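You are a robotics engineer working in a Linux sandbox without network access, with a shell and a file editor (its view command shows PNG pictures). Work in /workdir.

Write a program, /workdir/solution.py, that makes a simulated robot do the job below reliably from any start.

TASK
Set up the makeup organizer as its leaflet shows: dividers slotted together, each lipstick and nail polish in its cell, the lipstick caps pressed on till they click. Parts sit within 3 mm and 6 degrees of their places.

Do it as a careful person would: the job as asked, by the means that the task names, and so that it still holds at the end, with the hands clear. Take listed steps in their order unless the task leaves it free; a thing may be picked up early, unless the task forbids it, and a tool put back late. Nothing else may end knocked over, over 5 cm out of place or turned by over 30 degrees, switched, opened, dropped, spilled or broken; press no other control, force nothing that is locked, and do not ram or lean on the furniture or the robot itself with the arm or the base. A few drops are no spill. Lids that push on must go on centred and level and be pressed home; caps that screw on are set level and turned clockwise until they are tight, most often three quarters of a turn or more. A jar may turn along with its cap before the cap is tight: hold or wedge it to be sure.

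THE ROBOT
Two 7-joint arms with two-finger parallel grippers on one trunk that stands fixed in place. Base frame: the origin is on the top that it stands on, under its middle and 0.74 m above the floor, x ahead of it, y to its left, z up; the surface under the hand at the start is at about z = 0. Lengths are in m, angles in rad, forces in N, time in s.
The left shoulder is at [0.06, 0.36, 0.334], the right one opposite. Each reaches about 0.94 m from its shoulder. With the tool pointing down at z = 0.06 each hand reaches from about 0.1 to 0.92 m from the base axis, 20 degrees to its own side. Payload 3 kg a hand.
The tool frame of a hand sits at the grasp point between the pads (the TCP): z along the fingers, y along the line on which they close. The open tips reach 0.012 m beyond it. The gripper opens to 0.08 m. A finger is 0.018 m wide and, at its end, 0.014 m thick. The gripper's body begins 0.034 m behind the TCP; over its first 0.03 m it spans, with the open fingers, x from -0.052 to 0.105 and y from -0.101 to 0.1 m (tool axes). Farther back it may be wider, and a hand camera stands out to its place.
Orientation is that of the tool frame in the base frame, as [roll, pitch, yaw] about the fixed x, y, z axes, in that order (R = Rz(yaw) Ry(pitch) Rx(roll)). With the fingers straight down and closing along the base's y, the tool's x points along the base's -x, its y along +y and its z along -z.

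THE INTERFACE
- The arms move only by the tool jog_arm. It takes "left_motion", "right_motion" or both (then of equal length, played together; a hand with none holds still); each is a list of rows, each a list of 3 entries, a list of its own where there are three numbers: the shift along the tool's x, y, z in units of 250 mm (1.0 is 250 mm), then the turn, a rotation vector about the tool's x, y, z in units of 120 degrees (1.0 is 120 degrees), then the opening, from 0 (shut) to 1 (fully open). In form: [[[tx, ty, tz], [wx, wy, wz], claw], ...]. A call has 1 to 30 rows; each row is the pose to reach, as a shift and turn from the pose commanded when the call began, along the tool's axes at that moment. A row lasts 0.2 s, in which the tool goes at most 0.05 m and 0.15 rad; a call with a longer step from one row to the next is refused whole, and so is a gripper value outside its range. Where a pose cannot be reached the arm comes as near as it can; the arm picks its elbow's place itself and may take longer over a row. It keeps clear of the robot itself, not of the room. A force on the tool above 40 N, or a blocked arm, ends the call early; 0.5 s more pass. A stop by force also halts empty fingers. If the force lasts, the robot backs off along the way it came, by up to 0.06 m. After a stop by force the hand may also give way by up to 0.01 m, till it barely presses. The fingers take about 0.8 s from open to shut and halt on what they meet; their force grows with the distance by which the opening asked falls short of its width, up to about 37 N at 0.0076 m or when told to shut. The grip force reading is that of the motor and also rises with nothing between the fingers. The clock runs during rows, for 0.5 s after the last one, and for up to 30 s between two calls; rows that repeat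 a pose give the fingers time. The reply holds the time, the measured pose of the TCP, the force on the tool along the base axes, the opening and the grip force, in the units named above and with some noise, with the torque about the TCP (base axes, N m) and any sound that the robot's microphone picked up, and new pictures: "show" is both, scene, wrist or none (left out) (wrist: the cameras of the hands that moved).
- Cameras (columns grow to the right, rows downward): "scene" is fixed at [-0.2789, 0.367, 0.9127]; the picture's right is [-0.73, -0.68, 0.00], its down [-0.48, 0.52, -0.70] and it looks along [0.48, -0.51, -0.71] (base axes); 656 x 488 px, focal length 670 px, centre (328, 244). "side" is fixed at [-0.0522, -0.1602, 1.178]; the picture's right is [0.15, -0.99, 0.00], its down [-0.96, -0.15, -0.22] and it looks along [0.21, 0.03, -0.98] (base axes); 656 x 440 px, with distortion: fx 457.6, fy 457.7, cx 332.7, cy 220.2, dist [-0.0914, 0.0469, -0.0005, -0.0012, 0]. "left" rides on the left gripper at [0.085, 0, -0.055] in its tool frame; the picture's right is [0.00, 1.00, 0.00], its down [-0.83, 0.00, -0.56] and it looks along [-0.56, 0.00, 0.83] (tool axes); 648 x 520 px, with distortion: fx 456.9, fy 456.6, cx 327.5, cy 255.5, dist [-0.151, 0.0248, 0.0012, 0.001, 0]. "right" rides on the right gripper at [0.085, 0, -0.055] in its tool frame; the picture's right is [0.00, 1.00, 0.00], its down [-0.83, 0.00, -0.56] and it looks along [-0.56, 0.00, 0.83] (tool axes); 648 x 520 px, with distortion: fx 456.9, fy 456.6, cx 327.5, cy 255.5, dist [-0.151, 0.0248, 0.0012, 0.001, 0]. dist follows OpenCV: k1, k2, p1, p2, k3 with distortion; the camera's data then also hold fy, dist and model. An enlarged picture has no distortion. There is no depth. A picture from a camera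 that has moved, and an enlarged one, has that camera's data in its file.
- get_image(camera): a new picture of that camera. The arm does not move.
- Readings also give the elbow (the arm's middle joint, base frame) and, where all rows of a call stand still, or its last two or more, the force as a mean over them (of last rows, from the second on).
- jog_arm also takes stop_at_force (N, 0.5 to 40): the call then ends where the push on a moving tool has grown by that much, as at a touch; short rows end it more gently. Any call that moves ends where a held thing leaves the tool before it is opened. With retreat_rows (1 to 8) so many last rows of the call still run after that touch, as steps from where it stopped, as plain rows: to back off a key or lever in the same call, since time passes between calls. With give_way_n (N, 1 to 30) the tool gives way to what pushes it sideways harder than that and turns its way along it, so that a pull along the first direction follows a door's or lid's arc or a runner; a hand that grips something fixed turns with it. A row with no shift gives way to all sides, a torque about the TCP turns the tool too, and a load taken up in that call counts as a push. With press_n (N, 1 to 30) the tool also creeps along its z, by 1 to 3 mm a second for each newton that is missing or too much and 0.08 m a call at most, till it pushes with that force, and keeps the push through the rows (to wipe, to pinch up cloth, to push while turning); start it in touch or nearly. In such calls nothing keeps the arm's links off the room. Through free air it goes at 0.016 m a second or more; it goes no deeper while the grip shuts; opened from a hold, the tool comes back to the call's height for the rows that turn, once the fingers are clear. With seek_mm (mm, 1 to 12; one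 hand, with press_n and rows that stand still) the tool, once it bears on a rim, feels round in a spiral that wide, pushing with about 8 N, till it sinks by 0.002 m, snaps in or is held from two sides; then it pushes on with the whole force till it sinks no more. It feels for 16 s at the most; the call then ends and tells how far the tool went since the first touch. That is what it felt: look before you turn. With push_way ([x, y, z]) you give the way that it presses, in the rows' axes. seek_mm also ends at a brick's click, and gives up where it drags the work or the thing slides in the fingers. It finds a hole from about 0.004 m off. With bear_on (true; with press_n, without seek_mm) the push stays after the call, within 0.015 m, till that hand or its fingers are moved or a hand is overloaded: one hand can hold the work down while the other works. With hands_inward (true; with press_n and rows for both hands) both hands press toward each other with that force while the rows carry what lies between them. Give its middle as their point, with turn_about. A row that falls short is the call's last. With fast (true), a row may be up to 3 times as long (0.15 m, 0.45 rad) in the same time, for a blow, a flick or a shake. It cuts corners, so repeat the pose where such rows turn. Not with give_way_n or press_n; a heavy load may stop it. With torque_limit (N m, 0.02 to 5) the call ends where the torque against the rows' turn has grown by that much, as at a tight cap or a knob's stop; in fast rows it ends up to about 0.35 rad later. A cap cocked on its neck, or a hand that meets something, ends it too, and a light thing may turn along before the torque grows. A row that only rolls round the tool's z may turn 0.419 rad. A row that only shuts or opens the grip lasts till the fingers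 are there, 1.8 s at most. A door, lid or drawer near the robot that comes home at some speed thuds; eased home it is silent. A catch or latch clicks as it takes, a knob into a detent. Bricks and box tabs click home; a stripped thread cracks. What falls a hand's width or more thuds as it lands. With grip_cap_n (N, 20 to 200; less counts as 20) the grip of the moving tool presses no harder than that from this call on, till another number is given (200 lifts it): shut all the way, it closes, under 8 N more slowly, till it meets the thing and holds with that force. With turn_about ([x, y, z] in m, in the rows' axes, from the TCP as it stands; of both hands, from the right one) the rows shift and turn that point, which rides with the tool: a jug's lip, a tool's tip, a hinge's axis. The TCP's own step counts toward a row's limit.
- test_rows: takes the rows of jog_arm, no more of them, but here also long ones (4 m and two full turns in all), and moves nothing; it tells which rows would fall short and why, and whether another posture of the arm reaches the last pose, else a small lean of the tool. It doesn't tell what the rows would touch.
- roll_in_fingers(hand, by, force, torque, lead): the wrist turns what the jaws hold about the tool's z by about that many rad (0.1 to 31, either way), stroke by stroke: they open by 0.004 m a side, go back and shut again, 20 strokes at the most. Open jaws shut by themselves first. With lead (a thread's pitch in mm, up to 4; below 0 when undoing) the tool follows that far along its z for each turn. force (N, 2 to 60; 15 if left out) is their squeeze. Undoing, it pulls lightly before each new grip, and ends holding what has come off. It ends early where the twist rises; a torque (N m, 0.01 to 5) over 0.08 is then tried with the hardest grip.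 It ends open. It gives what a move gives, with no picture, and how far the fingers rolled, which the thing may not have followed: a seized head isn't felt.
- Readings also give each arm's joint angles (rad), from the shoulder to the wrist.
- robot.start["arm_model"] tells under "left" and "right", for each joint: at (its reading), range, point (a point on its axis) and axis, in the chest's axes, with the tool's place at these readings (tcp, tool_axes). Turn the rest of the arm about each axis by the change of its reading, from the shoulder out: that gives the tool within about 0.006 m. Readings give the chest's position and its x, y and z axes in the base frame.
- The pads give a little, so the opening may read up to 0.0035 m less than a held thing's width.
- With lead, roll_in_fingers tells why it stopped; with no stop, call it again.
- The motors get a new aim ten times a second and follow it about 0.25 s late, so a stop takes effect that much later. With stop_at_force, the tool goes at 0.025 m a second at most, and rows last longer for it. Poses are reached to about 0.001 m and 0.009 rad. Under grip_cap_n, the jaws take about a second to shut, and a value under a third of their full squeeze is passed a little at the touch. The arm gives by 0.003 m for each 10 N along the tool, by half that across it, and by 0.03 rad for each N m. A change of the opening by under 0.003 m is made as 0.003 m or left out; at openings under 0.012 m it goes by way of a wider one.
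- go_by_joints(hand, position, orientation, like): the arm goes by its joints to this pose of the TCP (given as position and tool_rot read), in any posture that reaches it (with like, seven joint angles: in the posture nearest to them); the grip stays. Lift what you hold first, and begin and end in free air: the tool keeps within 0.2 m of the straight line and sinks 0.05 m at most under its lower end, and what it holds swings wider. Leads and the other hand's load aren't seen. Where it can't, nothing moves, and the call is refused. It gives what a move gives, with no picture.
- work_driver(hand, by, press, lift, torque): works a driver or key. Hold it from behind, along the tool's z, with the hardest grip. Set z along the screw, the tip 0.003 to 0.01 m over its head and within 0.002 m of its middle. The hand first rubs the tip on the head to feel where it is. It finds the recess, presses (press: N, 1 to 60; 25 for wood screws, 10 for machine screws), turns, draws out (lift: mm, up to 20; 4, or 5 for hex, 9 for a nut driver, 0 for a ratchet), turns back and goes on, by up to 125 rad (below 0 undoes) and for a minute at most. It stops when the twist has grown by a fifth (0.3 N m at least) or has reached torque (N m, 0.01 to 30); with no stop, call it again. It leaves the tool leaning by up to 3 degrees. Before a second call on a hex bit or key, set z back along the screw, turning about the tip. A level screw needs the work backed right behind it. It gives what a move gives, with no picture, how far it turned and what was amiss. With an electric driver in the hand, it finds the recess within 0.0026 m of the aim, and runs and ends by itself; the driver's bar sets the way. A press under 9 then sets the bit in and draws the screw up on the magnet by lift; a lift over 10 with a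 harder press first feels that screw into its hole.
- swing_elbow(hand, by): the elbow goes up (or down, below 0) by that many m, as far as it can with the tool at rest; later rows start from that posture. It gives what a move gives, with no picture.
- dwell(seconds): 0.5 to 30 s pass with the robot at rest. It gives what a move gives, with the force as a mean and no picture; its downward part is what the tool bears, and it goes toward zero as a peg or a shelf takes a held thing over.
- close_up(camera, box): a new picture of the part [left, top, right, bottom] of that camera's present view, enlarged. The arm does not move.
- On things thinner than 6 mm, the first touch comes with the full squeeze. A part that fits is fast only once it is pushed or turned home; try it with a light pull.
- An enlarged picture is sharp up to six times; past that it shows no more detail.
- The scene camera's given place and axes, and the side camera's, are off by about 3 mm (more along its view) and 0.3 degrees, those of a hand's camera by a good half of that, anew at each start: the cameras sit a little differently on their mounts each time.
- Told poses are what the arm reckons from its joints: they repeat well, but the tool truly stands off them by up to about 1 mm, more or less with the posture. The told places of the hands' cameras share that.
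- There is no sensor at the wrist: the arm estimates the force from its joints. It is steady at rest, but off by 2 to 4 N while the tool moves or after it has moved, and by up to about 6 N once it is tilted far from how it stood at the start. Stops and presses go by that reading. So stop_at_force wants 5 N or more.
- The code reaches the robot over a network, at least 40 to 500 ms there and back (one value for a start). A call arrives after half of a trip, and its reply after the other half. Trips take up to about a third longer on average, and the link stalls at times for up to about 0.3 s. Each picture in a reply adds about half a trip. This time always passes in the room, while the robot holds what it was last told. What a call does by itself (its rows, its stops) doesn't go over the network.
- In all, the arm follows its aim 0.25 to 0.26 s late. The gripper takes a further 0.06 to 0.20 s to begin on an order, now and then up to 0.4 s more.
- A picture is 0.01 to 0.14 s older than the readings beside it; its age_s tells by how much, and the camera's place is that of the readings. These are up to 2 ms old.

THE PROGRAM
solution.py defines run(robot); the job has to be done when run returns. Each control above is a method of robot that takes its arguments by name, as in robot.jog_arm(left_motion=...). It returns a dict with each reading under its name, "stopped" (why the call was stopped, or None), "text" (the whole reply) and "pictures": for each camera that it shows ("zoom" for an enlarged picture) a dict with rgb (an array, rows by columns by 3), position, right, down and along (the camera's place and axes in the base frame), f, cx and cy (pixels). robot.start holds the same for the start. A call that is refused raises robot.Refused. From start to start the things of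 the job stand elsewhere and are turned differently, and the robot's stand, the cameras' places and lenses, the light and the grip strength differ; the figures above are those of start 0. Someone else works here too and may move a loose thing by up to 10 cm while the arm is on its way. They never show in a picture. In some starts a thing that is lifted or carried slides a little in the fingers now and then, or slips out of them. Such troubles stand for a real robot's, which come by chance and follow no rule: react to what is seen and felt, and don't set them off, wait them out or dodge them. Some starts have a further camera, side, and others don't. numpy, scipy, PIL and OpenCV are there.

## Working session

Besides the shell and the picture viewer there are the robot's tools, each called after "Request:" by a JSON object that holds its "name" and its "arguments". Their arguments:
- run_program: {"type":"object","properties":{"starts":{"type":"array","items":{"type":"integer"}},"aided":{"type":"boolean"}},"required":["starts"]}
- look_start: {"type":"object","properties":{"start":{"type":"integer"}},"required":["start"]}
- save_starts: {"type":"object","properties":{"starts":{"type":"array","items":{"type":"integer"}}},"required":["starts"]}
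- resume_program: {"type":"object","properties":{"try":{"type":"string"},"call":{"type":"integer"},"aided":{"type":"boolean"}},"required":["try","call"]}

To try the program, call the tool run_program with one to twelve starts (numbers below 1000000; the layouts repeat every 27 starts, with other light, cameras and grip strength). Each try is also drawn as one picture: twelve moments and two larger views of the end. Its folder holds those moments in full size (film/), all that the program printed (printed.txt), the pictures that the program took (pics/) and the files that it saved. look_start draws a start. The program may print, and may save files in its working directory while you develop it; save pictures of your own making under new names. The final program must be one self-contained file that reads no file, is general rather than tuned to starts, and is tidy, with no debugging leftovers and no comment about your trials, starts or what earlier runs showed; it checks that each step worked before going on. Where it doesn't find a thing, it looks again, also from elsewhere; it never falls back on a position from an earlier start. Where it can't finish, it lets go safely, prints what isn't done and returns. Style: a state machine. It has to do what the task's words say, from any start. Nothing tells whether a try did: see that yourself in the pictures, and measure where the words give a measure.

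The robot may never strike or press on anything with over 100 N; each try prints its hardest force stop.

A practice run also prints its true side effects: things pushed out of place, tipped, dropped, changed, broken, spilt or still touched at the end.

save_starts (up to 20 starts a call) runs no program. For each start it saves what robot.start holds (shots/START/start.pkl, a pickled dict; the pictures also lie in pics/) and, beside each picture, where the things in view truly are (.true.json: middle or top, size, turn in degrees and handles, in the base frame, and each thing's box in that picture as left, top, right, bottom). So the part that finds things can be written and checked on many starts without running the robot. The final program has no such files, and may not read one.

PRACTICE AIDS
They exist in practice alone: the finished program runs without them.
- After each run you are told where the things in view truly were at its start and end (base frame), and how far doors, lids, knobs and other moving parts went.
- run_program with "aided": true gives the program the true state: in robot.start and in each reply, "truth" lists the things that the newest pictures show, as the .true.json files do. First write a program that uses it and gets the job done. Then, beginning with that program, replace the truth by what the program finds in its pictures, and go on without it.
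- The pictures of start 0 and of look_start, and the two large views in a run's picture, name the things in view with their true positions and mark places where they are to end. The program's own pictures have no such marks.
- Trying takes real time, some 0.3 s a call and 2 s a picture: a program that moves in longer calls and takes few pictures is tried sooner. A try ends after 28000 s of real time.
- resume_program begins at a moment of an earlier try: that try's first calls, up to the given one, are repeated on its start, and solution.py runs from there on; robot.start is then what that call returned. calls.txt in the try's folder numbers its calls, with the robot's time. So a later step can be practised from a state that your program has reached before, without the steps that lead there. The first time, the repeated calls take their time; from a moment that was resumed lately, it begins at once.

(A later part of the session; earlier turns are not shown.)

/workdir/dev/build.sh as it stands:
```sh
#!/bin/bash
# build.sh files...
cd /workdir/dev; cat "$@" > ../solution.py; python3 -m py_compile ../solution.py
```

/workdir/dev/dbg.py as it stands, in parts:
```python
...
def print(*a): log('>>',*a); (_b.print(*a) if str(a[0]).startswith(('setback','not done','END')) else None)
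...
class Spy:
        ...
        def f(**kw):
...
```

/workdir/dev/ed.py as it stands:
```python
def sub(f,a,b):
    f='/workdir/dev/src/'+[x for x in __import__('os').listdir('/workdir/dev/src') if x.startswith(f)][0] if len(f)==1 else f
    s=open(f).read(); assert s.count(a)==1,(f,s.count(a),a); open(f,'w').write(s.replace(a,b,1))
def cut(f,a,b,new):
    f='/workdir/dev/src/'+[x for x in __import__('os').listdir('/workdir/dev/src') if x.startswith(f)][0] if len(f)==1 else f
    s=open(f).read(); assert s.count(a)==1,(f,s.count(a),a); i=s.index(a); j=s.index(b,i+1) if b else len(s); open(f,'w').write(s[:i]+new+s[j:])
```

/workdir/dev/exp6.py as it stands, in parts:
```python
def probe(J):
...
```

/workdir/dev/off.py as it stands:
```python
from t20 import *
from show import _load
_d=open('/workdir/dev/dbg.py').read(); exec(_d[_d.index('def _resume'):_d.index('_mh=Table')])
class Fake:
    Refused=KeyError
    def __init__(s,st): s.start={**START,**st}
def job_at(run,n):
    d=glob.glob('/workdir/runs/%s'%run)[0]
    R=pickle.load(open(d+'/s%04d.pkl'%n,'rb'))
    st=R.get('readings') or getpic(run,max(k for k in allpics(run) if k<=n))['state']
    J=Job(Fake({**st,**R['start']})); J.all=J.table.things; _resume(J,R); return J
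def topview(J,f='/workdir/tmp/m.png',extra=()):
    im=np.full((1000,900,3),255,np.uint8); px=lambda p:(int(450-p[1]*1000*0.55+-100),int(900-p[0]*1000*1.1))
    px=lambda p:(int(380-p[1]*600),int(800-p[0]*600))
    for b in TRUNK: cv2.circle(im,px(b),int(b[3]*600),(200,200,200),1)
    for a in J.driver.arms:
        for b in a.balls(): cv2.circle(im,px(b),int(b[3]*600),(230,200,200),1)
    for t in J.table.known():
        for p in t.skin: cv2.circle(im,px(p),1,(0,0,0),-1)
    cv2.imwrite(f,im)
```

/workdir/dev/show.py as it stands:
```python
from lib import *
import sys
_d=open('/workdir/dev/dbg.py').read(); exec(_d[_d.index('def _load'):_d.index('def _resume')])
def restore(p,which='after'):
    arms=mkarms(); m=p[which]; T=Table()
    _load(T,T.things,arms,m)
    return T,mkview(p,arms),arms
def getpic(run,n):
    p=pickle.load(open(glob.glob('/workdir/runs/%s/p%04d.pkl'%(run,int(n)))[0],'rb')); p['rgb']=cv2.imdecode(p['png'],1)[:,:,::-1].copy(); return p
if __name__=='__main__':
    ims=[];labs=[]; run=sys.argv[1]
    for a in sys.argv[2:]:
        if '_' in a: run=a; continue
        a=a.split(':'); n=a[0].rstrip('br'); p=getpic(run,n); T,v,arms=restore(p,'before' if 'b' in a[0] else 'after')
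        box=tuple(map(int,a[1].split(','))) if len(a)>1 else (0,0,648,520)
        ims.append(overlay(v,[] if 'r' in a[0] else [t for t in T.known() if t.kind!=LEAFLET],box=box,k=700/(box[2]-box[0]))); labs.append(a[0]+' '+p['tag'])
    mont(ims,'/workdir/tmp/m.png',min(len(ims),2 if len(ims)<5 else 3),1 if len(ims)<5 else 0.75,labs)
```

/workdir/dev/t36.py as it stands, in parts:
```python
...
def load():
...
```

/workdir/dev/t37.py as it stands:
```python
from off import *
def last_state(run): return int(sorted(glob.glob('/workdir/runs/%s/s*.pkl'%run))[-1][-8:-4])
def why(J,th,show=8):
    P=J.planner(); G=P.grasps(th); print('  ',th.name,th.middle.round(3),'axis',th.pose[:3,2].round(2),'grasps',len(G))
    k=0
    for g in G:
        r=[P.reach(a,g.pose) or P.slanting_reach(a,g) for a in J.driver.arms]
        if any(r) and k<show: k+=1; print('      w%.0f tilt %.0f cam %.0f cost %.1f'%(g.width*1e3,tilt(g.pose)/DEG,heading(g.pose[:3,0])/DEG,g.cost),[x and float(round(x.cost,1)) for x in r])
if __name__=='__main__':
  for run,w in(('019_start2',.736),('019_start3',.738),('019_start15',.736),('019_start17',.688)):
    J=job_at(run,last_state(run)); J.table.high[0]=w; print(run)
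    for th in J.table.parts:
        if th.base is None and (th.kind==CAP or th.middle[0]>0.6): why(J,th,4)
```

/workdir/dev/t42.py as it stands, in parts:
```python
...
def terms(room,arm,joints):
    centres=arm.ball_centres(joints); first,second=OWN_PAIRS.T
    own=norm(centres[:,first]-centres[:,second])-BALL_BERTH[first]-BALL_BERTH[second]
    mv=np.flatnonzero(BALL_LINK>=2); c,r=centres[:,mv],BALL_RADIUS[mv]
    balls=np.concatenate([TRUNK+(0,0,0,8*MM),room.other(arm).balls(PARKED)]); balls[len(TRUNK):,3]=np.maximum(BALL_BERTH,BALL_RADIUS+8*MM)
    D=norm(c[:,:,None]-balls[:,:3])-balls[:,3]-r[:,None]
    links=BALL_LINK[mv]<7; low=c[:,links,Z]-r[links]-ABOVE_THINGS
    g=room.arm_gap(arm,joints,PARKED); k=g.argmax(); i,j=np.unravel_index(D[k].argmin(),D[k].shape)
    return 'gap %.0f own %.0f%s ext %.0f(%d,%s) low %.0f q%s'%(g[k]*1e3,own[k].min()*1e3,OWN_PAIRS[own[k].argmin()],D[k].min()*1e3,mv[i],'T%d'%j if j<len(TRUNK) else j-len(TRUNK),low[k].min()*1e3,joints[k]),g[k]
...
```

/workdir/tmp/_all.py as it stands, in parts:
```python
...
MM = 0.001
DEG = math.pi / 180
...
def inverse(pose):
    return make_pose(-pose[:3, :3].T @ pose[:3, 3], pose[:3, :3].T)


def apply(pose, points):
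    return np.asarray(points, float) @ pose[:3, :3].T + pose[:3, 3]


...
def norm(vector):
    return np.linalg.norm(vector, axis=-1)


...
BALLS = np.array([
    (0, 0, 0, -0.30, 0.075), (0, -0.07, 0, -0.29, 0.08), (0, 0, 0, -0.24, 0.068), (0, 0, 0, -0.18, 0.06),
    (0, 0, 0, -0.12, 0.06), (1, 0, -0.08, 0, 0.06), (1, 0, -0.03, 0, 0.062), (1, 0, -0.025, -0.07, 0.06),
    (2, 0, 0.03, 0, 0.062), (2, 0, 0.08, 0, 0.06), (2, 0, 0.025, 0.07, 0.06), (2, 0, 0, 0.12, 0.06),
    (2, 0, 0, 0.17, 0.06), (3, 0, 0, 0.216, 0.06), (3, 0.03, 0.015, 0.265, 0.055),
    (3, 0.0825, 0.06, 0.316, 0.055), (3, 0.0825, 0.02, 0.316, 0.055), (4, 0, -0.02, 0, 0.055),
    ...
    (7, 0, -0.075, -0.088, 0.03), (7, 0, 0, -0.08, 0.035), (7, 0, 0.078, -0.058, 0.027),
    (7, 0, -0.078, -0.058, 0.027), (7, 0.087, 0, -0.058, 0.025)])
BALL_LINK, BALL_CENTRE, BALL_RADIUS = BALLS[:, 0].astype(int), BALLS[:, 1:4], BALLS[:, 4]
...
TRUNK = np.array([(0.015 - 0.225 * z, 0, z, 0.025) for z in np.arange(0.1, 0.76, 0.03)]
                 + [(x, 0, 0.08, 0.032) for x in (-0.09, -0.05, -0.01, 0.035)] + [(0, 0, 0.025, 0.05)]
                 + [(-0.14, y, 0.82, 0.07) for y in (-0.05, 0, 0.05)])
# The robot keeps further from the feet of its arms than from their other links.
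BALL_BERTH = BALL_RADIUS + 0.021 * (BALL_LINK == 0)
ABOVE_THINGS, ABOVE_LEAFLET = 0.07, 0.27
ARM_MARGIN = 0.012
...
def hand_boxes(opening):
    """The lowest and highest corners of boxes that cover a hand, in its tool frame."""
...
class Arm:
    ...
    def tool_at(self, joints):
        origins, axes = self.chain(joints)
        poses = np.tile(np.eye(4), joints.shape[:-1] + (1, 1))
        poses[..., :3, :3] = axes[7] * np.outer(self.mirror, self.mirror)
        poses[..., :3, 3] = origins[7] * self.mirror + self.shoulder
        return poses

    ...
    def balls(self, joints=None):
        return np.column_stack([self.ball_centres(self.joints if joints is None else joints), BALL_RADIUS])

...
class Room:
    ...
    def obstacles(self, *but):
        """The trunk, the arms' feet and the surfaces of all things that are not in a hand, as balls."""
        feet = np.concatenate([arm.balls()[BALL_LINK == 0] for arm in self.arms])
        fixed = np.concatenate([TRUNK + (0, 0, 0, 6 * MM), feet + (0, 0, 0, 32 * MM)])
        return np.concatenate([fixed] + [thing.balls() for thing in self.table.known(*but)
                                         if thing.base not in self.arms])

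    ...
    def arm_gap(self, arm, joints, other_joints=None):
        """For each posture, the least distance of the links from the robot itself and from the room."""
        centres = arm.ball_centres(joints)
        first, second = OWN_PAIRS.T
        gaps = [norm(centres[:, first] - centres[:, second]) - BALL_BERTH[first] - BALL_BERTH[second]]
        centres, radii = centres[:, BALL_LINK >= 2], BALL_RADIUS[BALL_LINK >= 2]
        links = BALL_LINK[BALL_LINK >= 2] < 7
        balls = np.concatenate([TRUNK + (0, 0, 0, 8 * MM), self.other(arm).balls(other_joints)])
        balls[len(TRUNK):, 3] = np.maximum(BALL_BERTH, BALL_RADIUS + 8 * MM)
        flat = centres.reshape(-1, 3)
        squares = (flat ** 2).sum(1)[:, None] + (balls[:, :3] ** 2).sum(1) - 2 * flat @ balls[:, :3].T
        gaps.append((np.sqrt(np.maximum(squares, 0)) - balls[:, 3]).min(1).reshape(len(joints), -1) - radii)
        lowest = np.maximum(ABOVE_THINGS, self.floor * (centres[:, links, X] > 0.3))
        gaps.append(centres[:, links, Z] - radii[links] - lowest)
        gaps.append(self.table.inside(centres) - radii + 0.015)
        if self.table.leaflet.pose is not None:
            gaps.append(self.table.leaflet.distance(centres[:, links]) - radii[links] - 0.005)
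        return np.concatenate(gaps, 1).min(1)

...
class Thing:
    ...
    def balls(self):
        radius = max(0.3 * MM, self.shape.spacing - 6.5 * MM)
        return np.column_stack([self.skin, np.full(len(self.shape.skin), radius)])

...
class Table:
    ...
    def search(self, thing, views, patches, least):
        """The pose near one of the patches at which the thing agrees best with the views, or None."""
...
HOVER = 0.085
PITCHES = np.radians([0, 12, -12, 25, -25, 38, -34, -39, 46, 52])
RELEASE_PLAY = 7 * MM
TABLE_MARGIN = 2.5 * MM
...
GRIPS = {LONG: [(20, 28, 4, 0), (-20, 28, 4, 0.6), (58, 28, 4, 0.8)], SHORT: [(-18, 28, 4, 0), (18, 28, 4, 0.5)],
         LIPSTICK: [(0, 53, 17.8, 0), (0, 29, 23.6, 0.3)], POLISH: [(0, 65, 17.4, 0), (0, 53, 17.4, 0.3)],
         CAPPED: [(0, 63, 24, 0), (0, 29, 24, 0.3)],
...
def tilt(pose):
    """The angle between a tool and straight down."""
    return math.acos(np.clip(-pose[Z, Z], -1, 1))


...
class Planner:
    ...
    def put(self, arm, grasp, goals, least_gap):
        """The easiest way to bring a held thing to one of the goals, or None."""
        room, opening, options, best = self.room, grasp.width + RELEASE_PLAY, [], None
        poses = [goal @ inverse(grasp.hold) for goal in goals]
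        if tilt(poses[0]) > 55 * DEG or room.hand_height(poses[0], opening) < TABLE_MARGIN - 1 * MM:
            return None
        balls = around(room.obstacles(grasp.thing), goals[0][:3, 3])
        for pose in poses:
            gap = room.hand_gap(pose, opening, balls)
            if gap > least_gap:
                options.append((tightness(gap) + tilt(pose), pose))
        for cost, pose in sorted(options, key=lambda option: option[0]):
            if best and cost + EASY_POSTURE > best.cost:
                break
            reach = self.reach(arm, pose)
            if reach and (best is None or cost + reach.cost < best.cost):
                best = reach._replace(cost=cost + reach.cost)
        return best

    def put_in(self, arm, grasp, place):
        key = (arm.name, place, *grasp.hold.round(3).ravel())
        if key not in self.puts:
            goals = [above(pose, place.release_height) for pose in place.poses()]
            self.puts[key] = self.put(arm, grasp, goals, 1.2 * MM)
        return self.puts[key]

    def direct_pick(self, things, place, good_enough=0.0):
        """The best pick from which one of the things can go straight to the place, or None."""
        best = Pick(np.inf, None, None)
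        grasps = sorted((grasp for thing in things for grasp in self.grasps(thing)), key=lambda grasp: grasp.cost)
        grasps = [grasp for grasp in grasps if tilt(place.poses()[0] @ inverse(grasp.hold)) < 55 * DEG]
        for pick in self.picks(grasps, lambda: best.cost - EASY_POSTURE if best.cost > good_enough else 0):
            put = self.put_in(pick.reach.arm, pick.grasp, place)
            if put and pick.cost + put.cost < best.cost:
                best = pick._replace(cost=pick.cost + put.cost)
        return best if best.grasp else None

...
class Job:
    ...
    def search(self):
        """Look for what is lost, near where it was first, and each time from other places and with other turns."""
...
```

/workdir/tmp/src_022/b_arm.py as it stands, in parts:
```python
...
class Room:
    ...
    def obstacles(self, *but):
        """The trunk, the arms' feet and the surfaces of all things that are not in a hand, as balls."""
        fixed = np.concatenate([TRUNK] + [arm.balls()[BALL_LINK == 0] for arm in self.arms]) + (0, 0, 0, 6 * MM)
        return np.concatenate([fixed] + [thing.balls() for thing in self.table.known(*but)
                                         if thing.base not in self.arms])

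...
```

```bash
cd /workdir/dev; cat > /tmp/a.py <<'EOF'
from off import *
import re
J=job_at('022_start15',616); arm=J.driver.arms[1]; feet=arm.balls()[BALL_LINK==0]
out=pickle.load(open('/workdir/runs/025_start0/probe.pkl','rb'))
print(out[3][-1][:500])
for phi,pitch,dy,z,op,poses,t in out:
    m=re.search(r'row (\d+): ([^;]*); short by (\S+) m',t)
    if not m: print(phi,pitch,dy,z,op,t[:80]); continue
    k=int(m[1])-1
    if k<2: print(phi,pitch,dy,z,op,'early',m[2][:20]); continue
    p=poses[k-1]; b=hand_boxes(op); local=((feet[:,:3]-p[:3,3])@p[:3,:3])[:,None]; D=norm(np.maximum(np.maximum(b[:,0]-local,local-b[:,1]),0))-feet[:,3:]
    d=D.min(0)*1e3
    print(phi,pitch,dy,'%d %d'%(z*1e3,op*1e3),'r%.0f'%(norm((p[:3,3]-arm.shoulder)[:2])*1e3),'body %.0f back %.0f cam %.0f(%d) fing %.0f'%(d[0],d[2],min(d[3:5]),D[:,3:5].min(1).argmin(),min(d[5:])),m[2][-10:])
EOF
./py /tmp/a.py | grep -v early
```

```text
right hand would fall short: row 9, 10, 11, 12, 13, 14, 15, 16, 17, 18, 19, 20, 21, 22, 23, 24, 25, 26, 27, 28, 29, 30 (row 9: the arm would meet the robot's body; short by 0.004 m and 0.0 rad; no clear posture reaches the last pose from here)
-60 -34 0 17 30 r130 body 51 back 44 cam 106(0) fing 44  shoulder)
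-60 -34 0 60 30 r146 body 71 back 63 cam 127(0) fing 60  shoulder)
-60 -34 30 17 30 r142 body 44 back 39 cam 107(0) fing 44 bot's body
-60 -34 30 60 30 r166 body 69 back 65 cam 136(0) fing 67 bot's body
-60 38 0 17 30 r138 body 62 back 113 cam 27(2) fing 51 bot's body
-60 38 0 60 30 r110 body 39 back 91 cam 4(3) fing 24 bot's body
-60 38 30 17 30 r134 body 41 back 92 cam 21(2) fing 36 bot's body
-60 38 30 60 30 r126 body 38 back 90 cam 17(3) fing 28 bot's body
-60 46 0 17 30 r122 body 53 back 99 cam 27(2) fing 35 bot's body
-60 46 0 60 30 r102 body 37 back 83 cam 12(3) fing 17 bot's body
-60 46 30 17 30 r126 body 40 back 87 cam 26(2) fing 27 bot's body
-60 46 30 60 30 r126 body 44 back 90 cam 31(3) fing 28  shoulder)
-60 52 0 17 30 r114 body 50 back 92 cam 30(2) fing 27 bot's body
-60 52 0 60 30 r102 body 42 back 82 cam 23(3) fing 17 bot's body
-60 52 30 17 30 r114 body 35 back 77 cam 24(2) fing 15 bot's body
-60 52 30 60 30 r126 body 49 back 90 cam 41(3) fing 28 bot's body
-60 60 0 17 30 r98 body 40 back 77 cam 28(2) fing 11 bot's body
-60 60 0 60 30 r102 body 48 back 81 cam 37(3) fing 18 bot's body
-60 60 30 17 30 r102 body 31 back 67 cam 25(2) fing 3 bot's body
-60 60 30 60 30 r126 body 55 back 88 cam 54(3) fing 29 bot's body
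-60 66 0 17 30 r86 body 32 back 65 cam 27(2) fing -1 bot's body
-60 66 0 60 30 r102 body 53 back 80 cam 48(3) fing 19 bot's body
-60 66 30 17 30 r98 body 31 back 64 cam 31(2) fing -1 bot's body
-60 66 30 60 30 r126 body 60 back 87 cam 63(3) fing 30 bot's body
-20 -34 0 17 30 r130 body 51 back 44 cam 106(0) fing 44  shoulder)
-20 -34 0 17 60 r130 body 51 back 44 cam 106(0) fing 47  shoulder)
-20 -34 0 60 30 r146 body 71 back 63 cam 127(0) fing 59  shoulder)
-20 -34 0 60 60 r146 body 71 back 63 cam 127(0) fing 62  shoulder)
-20 -34 30 17 30 r142 body 44 back 39 cam 107(0) fing 44 bot's body
-20 -34 30 17 60 r142 body 44 back 39 cam 107(0) fing 39 bot's body
-20 -34 30 60 30 r170 body 72 back 68 cam 139(0) fing 71 bot's body
-20 -34 30 60 60 r170 body 72 back 68 cam 139(0) fing 66 bot's body
-20 -34 -30 17 30 r122 body 28 back 20 cam 87(0) fing 24 bot's body
-20 -34 -30 17 60 r122 body 28 back 20 cam 87(0) fing 21 bot's body
-20 -34 -30 60 30 r138 body 45 back 39 cam 109(0) fing 40  shoulder)
-20 -34 -30 60 60 r138 body 45 back 39 cam 109(0) fing 35  shoulder)
-20 38 0 17 30 r142 body 66 back 117 cam 31(2) fing 55 bot's body
-20 38 0 17 60 r142 body 66 back 117 cam 31(2) fing 58 bot's body
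-20 38 0 60 30 r110 body 39 back 91 cam 3(3) fing 24 bot's body
-20 38 0 60 60 r110 body 39 back 91 cam 3(3) fing 28 bot's body
-20 38 30 17 30 r142 body 47 back 99 cam 29(2) fing 43 bot's body
-20 38 30 17 60 r142 body 47 back 99 cam 29(2) fing 39 bot's body
-20 38 30 60 30 r134 body 45 back 97 cam 25(3) fing 36 bot's body
-20 38 30 60 60 r134 body 45 back 97 cam 25(3) fing 31 bot's body
-20 38 -30 17 30 r142 body 47 back 100 cam 29(2) fing 43 bot's body
-20 38 -30 17 60 r142 body 47 back 100 cam 29(2) fing 39 bot's body
-20 38 -30 60 30 r126 body 38 back 90 cam 17(3) fing 28 bot's body
-20 38 -30 60 60 r126 body 38 back 90 cam 17(3) fing 24 bot's body
-20 46 0 17 30 r130 body 61 back 107 cam 35(2) fing 43 bot's body
-20 46 0 17 60 r130 body 61 back 107 cam 35(2) fing 46 bot's body
-20 46 0 60 30 r114 body 49 back 94 cam 24(3) fing 28  shoulder)
-20 46 0 60 60 r114 body 49 back 94 cam 24(3) fing 31  shoulder)
-20 46 30 17 30 r130 body 44 back 90 cam 30(2) fing 31 bot's body
-20 46 30 17 60 r130 body 44 back 90 cam 30(2) fing 27 bot's body
-20 46 30 60 30 r134 body 51 back 97 cam 39(3) fing 36 bot's body
-20 46 30 60 60 r134 body 51 back 97 cam 39(3) fing 31 bot's body
-20 46 -30 17 30 r130 body 44 back 90 cam 30(2) fing 31 bot's body
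-20 46 -30 17 60 r130 body 44 back 90 cam 30(2) fing 27 bot's body
-20 46 -30 60 30 r126 body 44 back 90 cam 31(3) fing 28 bot's body
-20 46 -30 60 60 r126 body 44 back 90 cam 31(3) fing 24 bot's body
-20 52 0 17 30 r118 body 54 back 96 cam 33(2) fing 31 bot's body
-20 52 0 17 60 r118 body 54 back 96 cam 33(2) fing 34 bot's body
-20 52 0 60 30 r106 body 46 back 86 cam 27(3) fing 21 bot's body
-20 52 0 60 60 r106 body 46 back 86 cam 27(3) fing 24 bot's body
-20 52 30 17 30 r122 body 41 back 84 cam 31(2) fing 23 bot's body
-20 52 30 17 60 r122 body 41 back 84 cam 31(2) fing 19 bot's body
-20 52 30 60 30 r134 body 56 back 97 cam 49(3) fing 36 bot's body
-20 52 30 60 60 r134 body 56 back 97 cam 49(3) fing 32 bot's body
-20 52 -30 17 30 r122 body 42 back 84 cam 31(2) fing 23 bot's body
-20 52 -30 17 60 r122 body 42 back 84 cam 31(2) fing 19 bot's body
-20 52 -30 60 30 r126 body 49 back 90 cam 41(3) fing 28 bot's body
-20 52 -30 60 60 r126 body 49 back 90 cam 41(3) fing 24 bot's body
-20 60 0 17 30 r102 body 44 back 81 cam 32(2) fing 15 bot's body
-20 60 0 17 60 r102 body 44 back 81 cam 32(2) fing 18 bot's body
-20 60 0 60 30 r106 body 52 back 85 cam 41(3) fing 22 bot's body
-20 60 0 60 60 r106 body 52 back 85 cam 41(3) fing 25 bot's body
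-20 60 30 17 30 r110 body 37 back 74 cam 32(2) fing 11 bot's body
-20 60 30 17 60 r110 body 37 back 74 cam 32(2) fing 8 bot's body
-20 60 30 60 30 r134 body 62 back 96 cam 62(3) fing 37 bot's body
-20 60 30 60 60 r134 body 62 back 96 cam 62(3) fing 32 bot's body
-20 60 -30 17 30 r106 body 34 back 71 cam 29(2) fing 7 bot's body
-20 60 -30 17 60 r106 body 34 back 71 cam 29(2) fing 4 bot's body
-20 60 -30 60 30 r126 body 55 back 89 cam 54(3) fing 29 bot's body
-20 60 -30 60 60 r126 body 55 back 89 cam 54(3) fing 25 bot's body
-20 66 0 17 30 r94 body 40 back 73 cam 34(2) fing 7 bot's body
-20 66 0 17 60 r94 body 40 back 73 cam 34(2) fing 11 bot's body
-20 66 0 60 30 r106 body 57 back 83 cam 52(3) fing 22 bot's body
-20 66 0 60 60 r106 body 57 back 83 cam 52(3) fing 26 bot's body
-20 66 30 17 30 r106 body 38 back 71 cam 38(2) fing 7 bot's body
-20 66 30 17 60 r106 body 38 back 71 cam 38(2) fing 4 bot's body
-20 66 30 60 30 r134 body 66 back 94 cam 71(3) fing 37 bot's body
-20 66 30 60 60 r134 body 66 back 94 cam 71(3) fing 33 bot's body
-20 66 -30 17 30 r98 body 31 back 64 cam 31(2) fing -1 bot's body
-20 66 -30 17 60 r98 body 31 back 64 cam 31(2) fing -3 bot's body
-20 66 -30 60 30 r126 body 60 back 87 cam 63(3) fing 30 bot's body
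-20 66 -30 60 60 r126 body 60 back 87 cam 63(3) fing 26 bot's body
40 38 0 17 30 r150 body 74 back 125 cam 38(2) fing 63 bot's body
40 38 0 60 30 r114 body 42 back 94 cam 7(3) fing 28 bot's body
40 38 30 17 30 r146 body 50 back 103 cam 32(2) fing 47 bot's body
40 38 30 60 30 r134 body 44 back 97 cam 25(3) fing 35 bot's body
40 46 0 17 30 r134 body 64 back 111 cam 38(2) fing 46 bot's body
40 46 0 60 30 r114 body 49 back 94 cam 23(3) fing 28  shoulder)
40 46 30 17 30 r138 body 50 back 97 cam 37(2) fing 38 bot's body
40 46 30 60 30 r134 body 51 back 97 cam 38(3) fing 35 bot's body
40 52 0 17 30 r122 body 57 back 100 cam 37(2) fing 34 bot's body
40 52 0 60 30 r110 body 50 back 90 cam 31(3) fing 24 bot's body
40 52 30 17 30 r126 body 45 back 87 cam 35(2) fing 26 bot's body
40 52 30 60 30 r138 body 59 back 100 cam 53(3) fing 40 bot's body
40 60 0 17 30 r110 body 51 back 89 cam 39(2) fing 22 bot's body
40 60 0 60 30 r110 body 56 back 89 cam 45(3) fing 25 bot's body
40 60 30 17 30 r114 body 40 back 78 cam 36(2) fing 14 bot's body
40 60 30 60 30 r138 body 65 back 99 cam 65(3) fing 40 bot's body
40 66 0 17 30 r98 body 44 back 77 cam 38(2) fing 11 bot's body
40 66 0 60 30 r110 body 60 back 87 cam 56(3) fing 26 bot's body
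40 66 30 17 30 r106 body 38 back 71 cam 38(2) fing 7 bot's body
40 66 30 60 30 r134 body 66 back 94 cam 71(3) fing 37 bot's body
```

```bash
cd /workdir/dev; cat > /tmp/a.py <<'EOF'
from off import *
import re
np.set_printoptions(precision=0,suppress=True,linewidth=220)
J=job_at('022_start15',616); A={a.name:a for a in J.driver.arms}; arm=J.driver.arms[1]; feet=arm.balls()[BALL_LINK==0]
H=np.vstack([BALLS[BALL_LINK==7,1:],[(-0.025,0.025,-0.07,0.028),(-0.025,-0.025,-0.07,0.028)]])
def f(p,feet=feet):
    c=apply(p,H[:,:3]*(1,1,1)); D=norm(c[:,None]-feet[:,:3])-H[:,3:]-feet[:,3]
    return D.min(0)*1e3,D.argmin(0)+29
out=pickle.load(open('/workdir/runs/025_start0/probe.pkl','rb'))
for phi,pitch,dy,z,op,poses,t in out:
    m=re.search(r'row (\d+): ([^;]*); short by (\S+) m',t)
    if not m or op>0.04 or dy<0 or pitch in(46,66): continue
    k=int(m[1])-1
    if k<2 or 'body' not in m[2]: continue
    p=poses[k-1]; print(phi,pitch,dy,'%d'%(z*1e3),'r%.0f'%(norm((p[:3,3]-arm.shoulder)[:2])*1e3),*f(p))
allok,bad,stops=pickle.load(open('/workdir/tmp/gbj2.pkl','rb'))
for r,h,q,*_ in stops:
    if h=='left' and 'robot' in r: print(r,*f(A[h].tool_at(q)))
for x in sorted([f(A[h].tool_at(q)) for h,q in allok if h=='left'],key=lambda x:x[0].min())[:12]: print('ok',*x)
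EOF
./py /tmp/a.py | awk '!s[$0]++'
```

```text
-60 -34 30 17 r142 [ 56.  99.  53.  75. 106.] [37 37 37 37 37]
-60 -34 30 60 r166 [ 89. 133.  81.  86. 103.] [34 37 37 37 37]
-60 38 0 17 r138 [34. 64. 15. 27. 59.] [35 35 35 35 35]
-60 38 0 60 r110 [47. 67.  8. -7. 10.] [35 35 35 35 35]
-60 38 30 17 r134 [35. 59. 16. 29. 60.] [35 35 35 35 35]
-60 38 30 60 r126 [60. 76. 26. 14. 28.] [35 35 35 35 35]
-60 52 0 17 r114 [38. 67. 17. 26. 56.] [35 35 35 35 35]
-60 52 0 60 r102 [61. 82. 25. 10. 22.] [35 35 35 35 35]
-60 52 30 17 r114 [38. 67. 18. 27. 57.] [35 35 35 35 35]
-60 52 30 60 r126 [65. 99. 46. 35. 44.] [33 35 35 35 35]
-60 60 0 17 r98 [36. 66. 15. 25. 55.] [35 35 35 35 35]
-60 60 0 60 r102 [70. 87. 37. 24. 35.] [35 34 35 35 35]
-60 60 30 17 r102 [39. 70. 18. 28. 57.] [35 35 35 35 35]
-60 60 30 60 r126 [ 67. 111.  57.  47.  56.] [33 35 35 35 35]
-20 -34 30 17 r142 [ 56. 115.  53.  74. 106.] [37 37 37 37 37]
-20 -34 30 60 r170 [ 92. 150.  84.  90. 106.] [34 34 37 37 37]
-20 38 0 17 r142 [37. 86. 19. 31. 62.] [35 35 35 35 35]
-20 38 0 60 r110 [47. 80.  8. -8. 10.] [35 35 35 35 35]
-20 38 30 17 r142 [41. 89. 24. 36. 66.] [35 35 35 35 35]
-20 38 30 60 r134 [ 65. 102.  32.  22.  35.] [35 35 35 35 35]
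-20 52 0 17 r118 [41. 89. 21. 30. 59.] [35 35 35 35 35]
-20 52 0 60 r106 [ 63. 100.  28.  14.  25.] [35 35 35 35 35]
-20 52 30 17 r122 [45. 93. 26. 35. 63.] [35 35 35 35 35]
-20 52 30 60 r134 [ 71. 123.  52.  43.  52.] [33 35 35 35 35]
-20 60 0 17 r102 [40. 87. 19. 29. 58.] [35 35 35 35 35]
-20 60 0 60 r106 [ 72. 112.  40.  28.  38.] [35 35 35 35 35]
-20 60 30 17 r110 [45. 94. 26. 36. 64.] [35 35 35 35 35]
-20 60 30 60 r134 [ 73. 133.  64.  55.  64.] [33 33 35 35 35]
40 38 0 17 r150 [43. 86. 26. 38. 68.] [35 35 35 35 35]
40 38 0 60 r114 [49. 78. 11. -4. 13.] [35 35 35 35 35]
40 38 30 17 r146 [44. 90. 28. 40. 69.] [35 33 35 35 35]
40 38 30 60 r134 [65. 87. 32. 22. 35.] [35 33 35 35 35]
40 52 0 17 r122 [44. 85. 24. 34. 62.] [35 35 35 35 35]
40 52 0 60 r110 [65. 97. 31. 18. 29.] [35 35 35 35 35]
40 52 30 17 r126 [48. 79. 29. 39. 66.] [35 33 35 35 35]
40 52 30 60 r138 [74. 97. 56. 47. 55.] [33 33 35 35 35]
40 60 0 17 r110 [46. 87. 27. 36. 64.] [35 35 35 35 35]
40 60 0 60 r110 [ 75. 108.  43.  32.  42.] [35 35 35 35 35]
40 60 30 17 r114 [48. 72. 30. 39. 67.] [35 33 35 35 35]
40 60 30 60 r138 [ 76. 100.  67.  59.  67.] [33 33 35 35 35]
019_start17robot [82. 73. 50. 35. 40.] [36 37 36 36 36]
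019_start17robot [83. 73. 50. 35. 40.] [36 37 36 36 36]
022_start12robot [ 84. 113.  59.  54.  59.] [30 29 30 30 29]
022_start12robot [ 85. 113.  60.  55.  57.] [30 29 30 30 29]
022_start12robot [ 84. 113.  60.  55.  58.] [30 29 30 30 29]
022_start12robot [ 81. 114.  61.  61.  72.] [30 29 30 30 29]
022_start12robot [ 86. 115.  62.  59.  62.] [30 29 30 30 29]
022_start17robot [83. 73. 50. 36. 41.] [36 37 36 36 36]
022_start17robot [493. 526. 489. 490. 488.] [34 34 34 31 31]
022_start20robot [ 82. 122.  51.  41.  48.] [36 37 36 36 36]
022_start20robot [ 83. 123.  53.  42.  49.] [36 37 36 36 36]
022_start3robot [72. 96. 50. 41. 51.] [33 36 36 36 36]
022_start3robot [73. 96. 50. 41. 51.] [33 36 36 36 36]
ok [112. 101.  73.  47.  35.] [36 37 36 36 36]
ok [113. 102.  74.  48.  35.] [36 37 36 36 36]
ok [114. 103.  75.  48.  35.] [36 37 36 36 36]
ok [113. 103.  75.  48.  36.] [36 37 36 36 36]
ok [ 89. 128.  57.  42.  46.] [36 37 36 36 36]
ok [47. 92. 44. 65. 76.] [33 33 33 35 35]
ok [ 90. 129.  58.  44.  48.] [36 37 36 36 36]
ok [96. 74. 62. 45. 45.] [37 34 37 37 37]
ok [95. 75. 62. 46. 46.] [37 34 37 37 37]
ok [66. 67. 49. 56. 79.] [37 37 37 37 37]
ok [ 65. 114.  49.  57.  80.] [36 37 36 36 36]
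ok [ 70. 107.  49.  52.  64.] [33 33 33 33 35]
```

```bash
cd /workdir/dev; cat > /tmp/e.py <<'EOF'
from ed import *
sub('b',"(7, 0, -0.078, -0.058, 0.027), (7, 0.087, 0, -0.058, 0.025)])","""(7, 0, -0.078, -0.058, 0.027), (7, 0.087, 0, -0.058, 0.025), (7, -0.025, 0.025, -0.07, 0.035),
    (7, -0.025, -0.025, -0.07, 0.035)])""")
cut('b',"# The robot keeps further from the feet","ABOVE_THINGS, ABOVE","""# The robot keeps an arm further from its own foot, and from all below the other shoulder, than from the other links.
OWN_BERTH = BALL_RADIUS + 0.013 * ((BALL_LINK == 0) & (BALL_CENTRE[:, Z] < -0.2))
OTHER_BERTH = BALL_RADIUS + np.where(BALL_LINK == 0, 0.023, 0.008)
""")
cut('b',"        feet = np.concatenate([arm.balls()","        return np.concatenate([fixed]",
"""        fixed = np.concatenate([TRUNK] + [arm.balls()[BALL_LINK == 0] for arm in self.arms]) + (0, 0, 0, 6 * MM)
""")
sub('b',"BALL_BERTH[first] - BALL_BERTH[second]","OWN_BERTH[first] - OWN_BERTH[second]")
sub('b',"np.maximum(BALL_BERTH, BALL_RADIUS + 8 * MM)","OTHER_BERTH")
sub('g',"-39, 46, 52])","-39, 46, 52, 60])")
sub('g',"RELEASE_PLAY = 7 * MM","MOST_TILT, MOST_TILT_IN_TRAY = 62 * DEG, 55 * DEG\nRELEASE_PLAY = 7 * MM")
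sub('g',"if tilt(poses[0]) > 55 * DEG or","if tilt(poses[0]) > MOST_TILT or")
sub('g',"""            self.puts[key] = self.put(arm, grasp, goals, 1.2 * MM)
""","""            self.puts[key] = self.put(arm, grasp, goals, 1.2 * MM)
""")
sub('g',"inverse(grasp.hold)) < 55 * DEG]","inverse(grasp.hold)) < MOST_TILT_IN_TRAY]")
sub('g',"POLISH: [(0, 65, 17.4, 0), (0, 53, 17.4, 0.3)]","POLISH: [(0, 54, 17.4, 0), (0, 65, 17.4, 0.3)]")
EOF
./py /tmp/e.py; sed -i 's/BALL_BERTH\[first\]-BALL_BERTH\[second\]/OWN_BERTH[first]-OWN_BERTH[second]/; s/np.maximum(BALL_BERTH,BALL_RADIUS+8\*MM)/OTHER_BERTH/' t42.py; ./build.sh src/*.py dbg.py; ./py t42.py
```

```text
lipstick cap [ 0.12 -0.47  0.01] 15 grasps 15 with ik 3 ok
   r w24 pitch 52 cam 79 gap 16 own 16[ 2 35] ext 285(8,T7) low 23 q[-1.28  0.34 -0.06  2.91  0.47  0.82 -0.09] => 2.7
   r w35 pitch 52 cam 147 gap 15 own 15[ 2 35] ext 282(8,T7) low 23 q[-1.17  0.36  0.25  2.89 -0.46  0.85  0.15] => 2.3
   r w42 pitch 52 cam 112 gap 14 own 14[ 2 35] ext 308(8,T7) low 23 q[ 2.8  -0.45  2.56  2.86  0.5   0.91 -0.33] => 2.2
   r w42 pitch -34 cam -68 gap 21 own 27[ 2 36] ext 265(9,T6) low 21 q[-0.9   0.69 -0.28  2.57 -2.78 -0.54 -0.37] => None
   r w35 pitch -34 cam -33 gap 17 own 17[ 2 37] ext 308(8,T7) low 28 q[ 2.78 -0.73  2.64  2.59 -2.77 -0.51 -0.65] => None
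   r w42 pitch -25 cam -68 gap 15 own 15[ 2 36] ext 294(8,T7) low 32 q[-1.6   0.63  0.62  2.73  2.43 -0.42  0.91] => None
   r w24 pitch -34 cam -101 gap 11 own 11[ 2 36] ext 284(8,T7) low 23 q[-1.25  0.68 -0.3   2.65 -2.5  -0.53 -0.45] => None
   r w24 pitch 46 cam 79 gap 8 own 8[ 2 35] ext 287(11,T7) low 38 q[-2.67 -1.43  2.04  2.86  1.49  1.95 -0.69] => None
   r w35 pitch 46 cam 147 gap 6 own 6[ 2 35] ext 267(11,T9) low 34 q[-2.41 -0.85  2.17  2.9   0.98  1.05 -0.89] => None
   r w35 pitch -25 cam -33 gap 6 own 6[ 2 37] ext 221(9,T7) low 67 q[-0.26  0.66 -0.73  2.75 -2.42 -0.39 -1.13] => None
   r w42 pitch 46 cam 112 gap 3 own 3[ 2 35] ext 312(8,T7) low 38 q[-2.49  0.67  0.93  2.89 -0.87  0.99  0.67] => None
   r w42 pitch -12 cam -68 gap -1 own -1[ 2 36] ext 289(8,T7) low 78 q[ 2.01 -0.34 -2.7   3.    2.04 -0.05  1.59] => None
   r w24 pitch 38 cam 79 gap -2 own -2[ 2 35] ext 264(11,T7) low 56 q[-2.49 -1.48  2.04  2.96  1.65  1.96 -0.61] => None
   r w35 pitch 38 cam 147 gap -6 own -6[ 2 35] ext 219(9,T7) low 48 q[ 0.84  0.84 -1.01  2.97  1.15  0.98 -0.97] => None
orange nail polish [ 0.16 -0.43  0.04] 96 grasps 81 with ik 43 ok
   r w17 pitch 60 cam 141 gap 43 own 43[ 2 35] ext 208(9,T7) low 49 q[ 0.53  0.46 -0.95  2.83  0.47  1.22 -0.37] => 0.8
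   r w17 pitch 60 cam 156 gap 43 own 43[ 2 35] ext 288(8,T7) low 49 q[ 1.98 -0.28 -2.56  2.85 -0.26  1.13  0.15] => 0.8
   r w17 pitch 60 cam 126 gap 43 own 43[ 2 35] ext 251(9,T8) low 49 q[ 1.34 -0.37 -2.28  2.87 -0.19  1.1   0.31] => 0.9
   r w17 pitch 60 cam 171 gap 43 own 43[ 2 35] ext 259(9,T8) low 49 q[ 1.44 -0.63 -2.06  2.82 -0.74  1.38  0.47] => 0.9
   r w17 pitch 60 cam 111 gap 41 own 41[ 2 34] ext 272(9,T8) low 49 q[ 1.6  -0.25 -2.59  2.9   0.12  1.05  0.15] => 1.1
   r w17 pitch 60 cam 141 gap 38 own 38[ 2 35] ext 265(9,T6) low 38 q[-0.9   0.28  0.23  2.84 -0.04  1.07  0.07] => 0.8
   r w17 pitch 60 cam 156 gap 38 own 38[ 2 35] ext 284(8,T7) low 38 q[ 1.86 -0.36 -2.49  2.83 -0.35  1.13  0.23] => 0.9
   r w17 pitch 60 cam 126 gap 37 own 37[ 2 35] ext 259(9,T8) low 38 q[ 1.43 -0.4  -2.38  2.85 -0.2   1.07  0.31] => 1.0
   r w17 pitch 60 cam 171 gap 37 own 37[ 2 35] ext 249(9,T7) low 37 q[ 1.31 -0.9  -2.05  2.78 -0.91  1.55  0.63] => 1.0
   r w17 pitch 60 cam 111 gap 37 own 37[ 2 35] ext 206(9,T7) low 38 q[ 0.24  0.52 -0.92  2.83  0.73  1.28 -0.37] => 1.2
   r w17 pitch 60 cam -174 gap 36 own 36[ 2 35] ext 220(9,T7) low 38 q[ 0.84  0.43 -0.83  2.89  0.13  1.01 -0.37] => 1.3
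   r w17 pitch 60 cam -174 gap 36 own 36[ 2 33] ext 211(13,T12) low 48 q[-1.89 -0.66  2.07  2.89  0.46  1.13 -0.65] => 1.3
   r w17 pitch 52 cam -174 gap 32 own 32[ 3 35] ext 298(8,T7) low 71 q[ 2.35 -0.11 -2.63  2.98 -0.41  0.98  0.03] => 2.5
   r w17 pitch 52 cam 111 gap 31 own 31[ 3 35] ext 220(9,T7) low 71 q[-0.24  0.12 -0.59  2.98  0.4   0.99 -0.05] => 2.2
```

```bash
cd /workdir/dev; ./lg 022_start3 700 900 'inserted|held|APPR|SET_|jog.*F.*stop' | head -40; ./lg 022_start0 645 720 'inserted|held|APPR|SET_|fit' | tail -22
```

```text
700 held red nail polish s=0.76 [-0.0 -0.1 -0.3](0.08 0.03 0.05) vs [0.2 -1.2 -1.4] tilt 0/0
706 held red nail polish s=0.69 [0.1 0.1 -0.2](-0.07 0.09 -1.02) vs [-0.9 0.1 -0.9] tilt 0/0
710 held red nail polish s=0.82 [0.0 0.1 -0.2](0.13 -0.12 0.59) vs [-0.9 -1.1 -0.6] tilt 0/0
713 >> inserted red nail polish left 0.0
APPROACH #718 [1299s] pink nail polish right tilt 46
735 held pink nail polish s=0.68 [0.1 0.1 -0.1](0.44 -4.92 -0.43) vs [3.0 -0.4 0.1] tilt 5/0 SLIP
740 held pink nail polish s=0.74 [0.0 -0.0 -0.0](-0.33 0.07 0.32) vs [2.4 1.0 -0.9] tilt 0/5
744 held pink nail polish s=0.73 [0.0 -0.0 -0.0](-0.28 0.07 0.28) vs [3.2 0.5 -0.9] tilt 0/5
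#746 1350.8 jog r p[293.9 -63.8 100.8] F[-3.2, 2.2, 2.1] gap 17.0/25 stopped in row 11 (right hand): the force on the tool changed by as much as was asked; the commanded 
746 >> inserted pink nail polish left 25.9
750 held pink nail polish s=0.69 [0.1 -0.0 -0.1](0.01 0.16 0.09) vs [3.1 1.2 -0.1] tilt 0/6
753 held pink nail polish s=0.75 [0.0 0.0 -0.1](-0.50 0.77 0.46) vs [3.1 0.6 -1.0] tilt 1/6 SLIP
757 held pink nail polish s=0.70 [0.0 0.0 -0.0](-0.16 0.04 0.18) vs [2.8 1.0 -1.2] tilt 0/5
#759 1370.2 jog r p[294.3 -63.3 100.4] F[-2.6, 2.1, 1.8] gap 17.0/25 stopped in row 11 (right hand): the force on the tool changed by as much as was asked; the commanded 
759 >> inserted pink nail polish left 25.8
763 held pink nail polish s=0.74 [0.0 -0.0 -0.0](-0.12 0.05 0.14) vs [2.7 1.1 -0.3] tilt 0/5
766 held pink nail polish s=0.76 [0.0 -0.0 -0.0](-0.19 0.04 0.20) vs [3.4 1.2 -0.5] tilt 0/5
770 held pink nail polish s=0.71 [0.0 0.0 -0.0](-0.18 0.06 0.20) vs [2.3 0.8 -0.9] tilt 0/5
#772 1387.3 jog r p[293.8 -63.8 100.9] F[-3.7, 2.6, 4.2] gap 17.0/25 stopped in row 11 (right hand): the force on the tool changed by as much as was asked; the commanded 
772 >> inserted pink nail polish left 25.8
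776 held pink nail polish s=0.68 [0.0 0.0 -0.0](-0.27 0.06 0.27) vs [2.2 0.8 -0.9] tilt 0/5
779 held pink nail polish s=0.69 [0.0 -0.0 -0.0](-0.36 0.08 0.37) vs [3.2 0.7 -0.5] tilt 0/5
783 held pink nail polish s=0.71 [0.0 0.0 -0.0](-0.31 0.07 0.29) vs [3.0 1.0 -1.2] tilt 0/5
#785 1407.0 jog r p[294.3 -64.5 101.2] F[-4.0, 2.5, 2.7] gap 17.0/25 stopped in row 11 (right hand): the force on the tool changed by as much as was asked; the commanded 
785 >> inserted pink nail polish left 26.3
789 held pink nail polish s=0.70 [0.0 0.0 -0.0](-0.23 0.04 0.25) vs [2.2 1.1 -1.1] tilt 0/5
792 held pink nail polish s=0.71 [0.0 0.0 -0.0](-0.21 0.03 0.21) vs [3.2 0.7 -1.1] tilt 0/5
796 held pink nail polish s=0.70 [0.0 0.0 -0.0](-0.30 0.06 0.30) vs [2.5 0.9 -1.3] tilt 0/5
#798 1425.8 jog r p[293.3 -63.1 101.1] F[-3.4, 2.9, 3.5] gap 17.0/25 stopped in row 9 (right hand): the force on the tool changed by as much as was asked; the commanded p
798 >> inserted pink nail polish left 26.3
802 held pink nail polish s=0.69 [0.0 0.0 -0.0](-0.33 0.05 0.32) vs [2.7 0.9 -0.8] tilt 0/5
805 held pink nail polish s=0.71 [0.0 -0.0 -0.0](-0.42 0.06 0.39) vs [2.8 1.1 -0.9] tilt 0/5
809 held pink nail polish s=0.67 [0.0 -0.0 -0.1](-0.30 0.06 0.30) vs [2.8 1.0 -0.4] tilt 0/5
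#812 1451.9 jog r p[295.1 -63.0 75.3] F[-2.7, 2.2, 3.7] gap 17.0/25 stopped in row 18 (right hand): the force on the tool changed by as much as was asked; the commanded p
812 >> inserted pink nail polish left 0.5
APPROACH #817 [1457s] orange nail polish right tilt 46
833 held orange nail polish s=0.78 [0.1 0.1 -0.2](0.07 -5.22 -0.02) vs [2.6 -0.7 -0.4] tilt 5/0 SLIP
838 held orange nail polish s=0.77 [0.1 0.0 0.0](-0.09 0.09 0.11) vs [3.1 0.6 -0.6] tilt 0/6
842 held orange nail polish s=0.80 [0.1 -0.0 -0.0](-0.09 0.10 0.14) vs [2.4 0.4 -0.4] tilt 0/6
#844 1504.9 jog r p[311.6 -99.1 101.6] F[-3.5, 1.3, 4.5] gap 17.0/25 stopped in row 10 (right hand): the force on the tool changed by as much as was asked; the commanded 
654 fit cap s=0.89 d[0.1 -0.1 0.1](0.0) vs [-0.2 -1.1 -0.1] tilt 90/89
657 fit cap s=0.89 d[-0.2 0.0 -0.2](-0.2) vs [-0.4 -1.1 -0.3] tilt 90/89
658 fit cap s=0.91 d[0.0 -0.2 0.4](0.2) vs [-0.4 -1.3 0.1] tilt 90/89
665 held cap s=0.85 [-0.0 0.1 0.0](-0.20 -0.02 -0.31) vs [-0.8 -0.4 0.4] tilt 90/89
671 fit tray s=0.55 d[0.8 -0.2 0.4](0.1) vs [0.4 -0.7 -0.5] tilt 0/0
672 held cap s=0.86 [-0.4 0.1 3.5](-0.34 -0.14 -0.26) vs [-0.6 -1.4 1.3] tilt 0/1 SLIP
672 fit purple lipstick s=0.62 d[-0.4 -0.1 0.1](0.0) vs [0.2 -1.3 -0.2] tilt 0/0
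675 fit tray s=0.72 d[-0.1 -0.1 0.1](-0.0) vs [0.3 -0.8 -0.4] tilt 0/0
676 held cap s=0.83 [-0.2 0.1 0.1](-0.19 0.00 -0.09) vs [-0.9 -1.4 0.3] tilt 0/1
676 fit purple lipstick s=0.76 d[0.0 0.2 -0.1](0.0) vs [0.1 -1.2 -0.2] tilt 0/0
678 >> inserted cap left 18.5
682 held cap s=0.87 [-0.1 -0.0 0.1](0.05 -0.02 0.08) vs [-1.5 -1.0 0.5] tilt 0/1
684 fit tray s=0.55 d[-0.3 0.1 -0.1](0.0) vs [-0.0 -0.6 -0.5] tilt 0/0
685 held cap s=0.89 [-0.1 -0.0 0.1](0.04 -0.02 0.08) vs [-1.2 -1.5 0.8] tilt 0/1
685 fit purple lipstick s=0.63 d[-0.1 -0.2 -0.0](-0.0) vs [-0.3 -1.2 -0.2] tilt 0/0
688 fit tray s=0.72 d[0.1 -0.3 -0.0](-0.1) vs [0.0 -0.9 -0.5] tilt 0/0
689 held cap s=0.84 [-0.2 0.1 0.1](-0.17 -0.01 -0.08) vs [-1.5 -1.6 0.4] tilt 0/1
689 fit purple lipstick s=0.75 d[0.3 0.1 0.0](0.0) vs [0.0 -1.3 -0.2] tilt 0/0
691 >> inserted cap left 10.6
695 fit tray s=0.57 d[-0.1 0.5 -0.0](0.4) vs [-0.0 -0.4 -0.5] tilt 0/0
695 fit cap s=0.69 d[-0.8 -0.4 0.5](-0.0) vs [-0.9 -1.6 -1.0] tilt 0/0
696 fit cap s=0.75 d[-0.1 -0.2 0.3](-0.0) vs [-1.0 -1.7 -0.7] tilt 0/0
```

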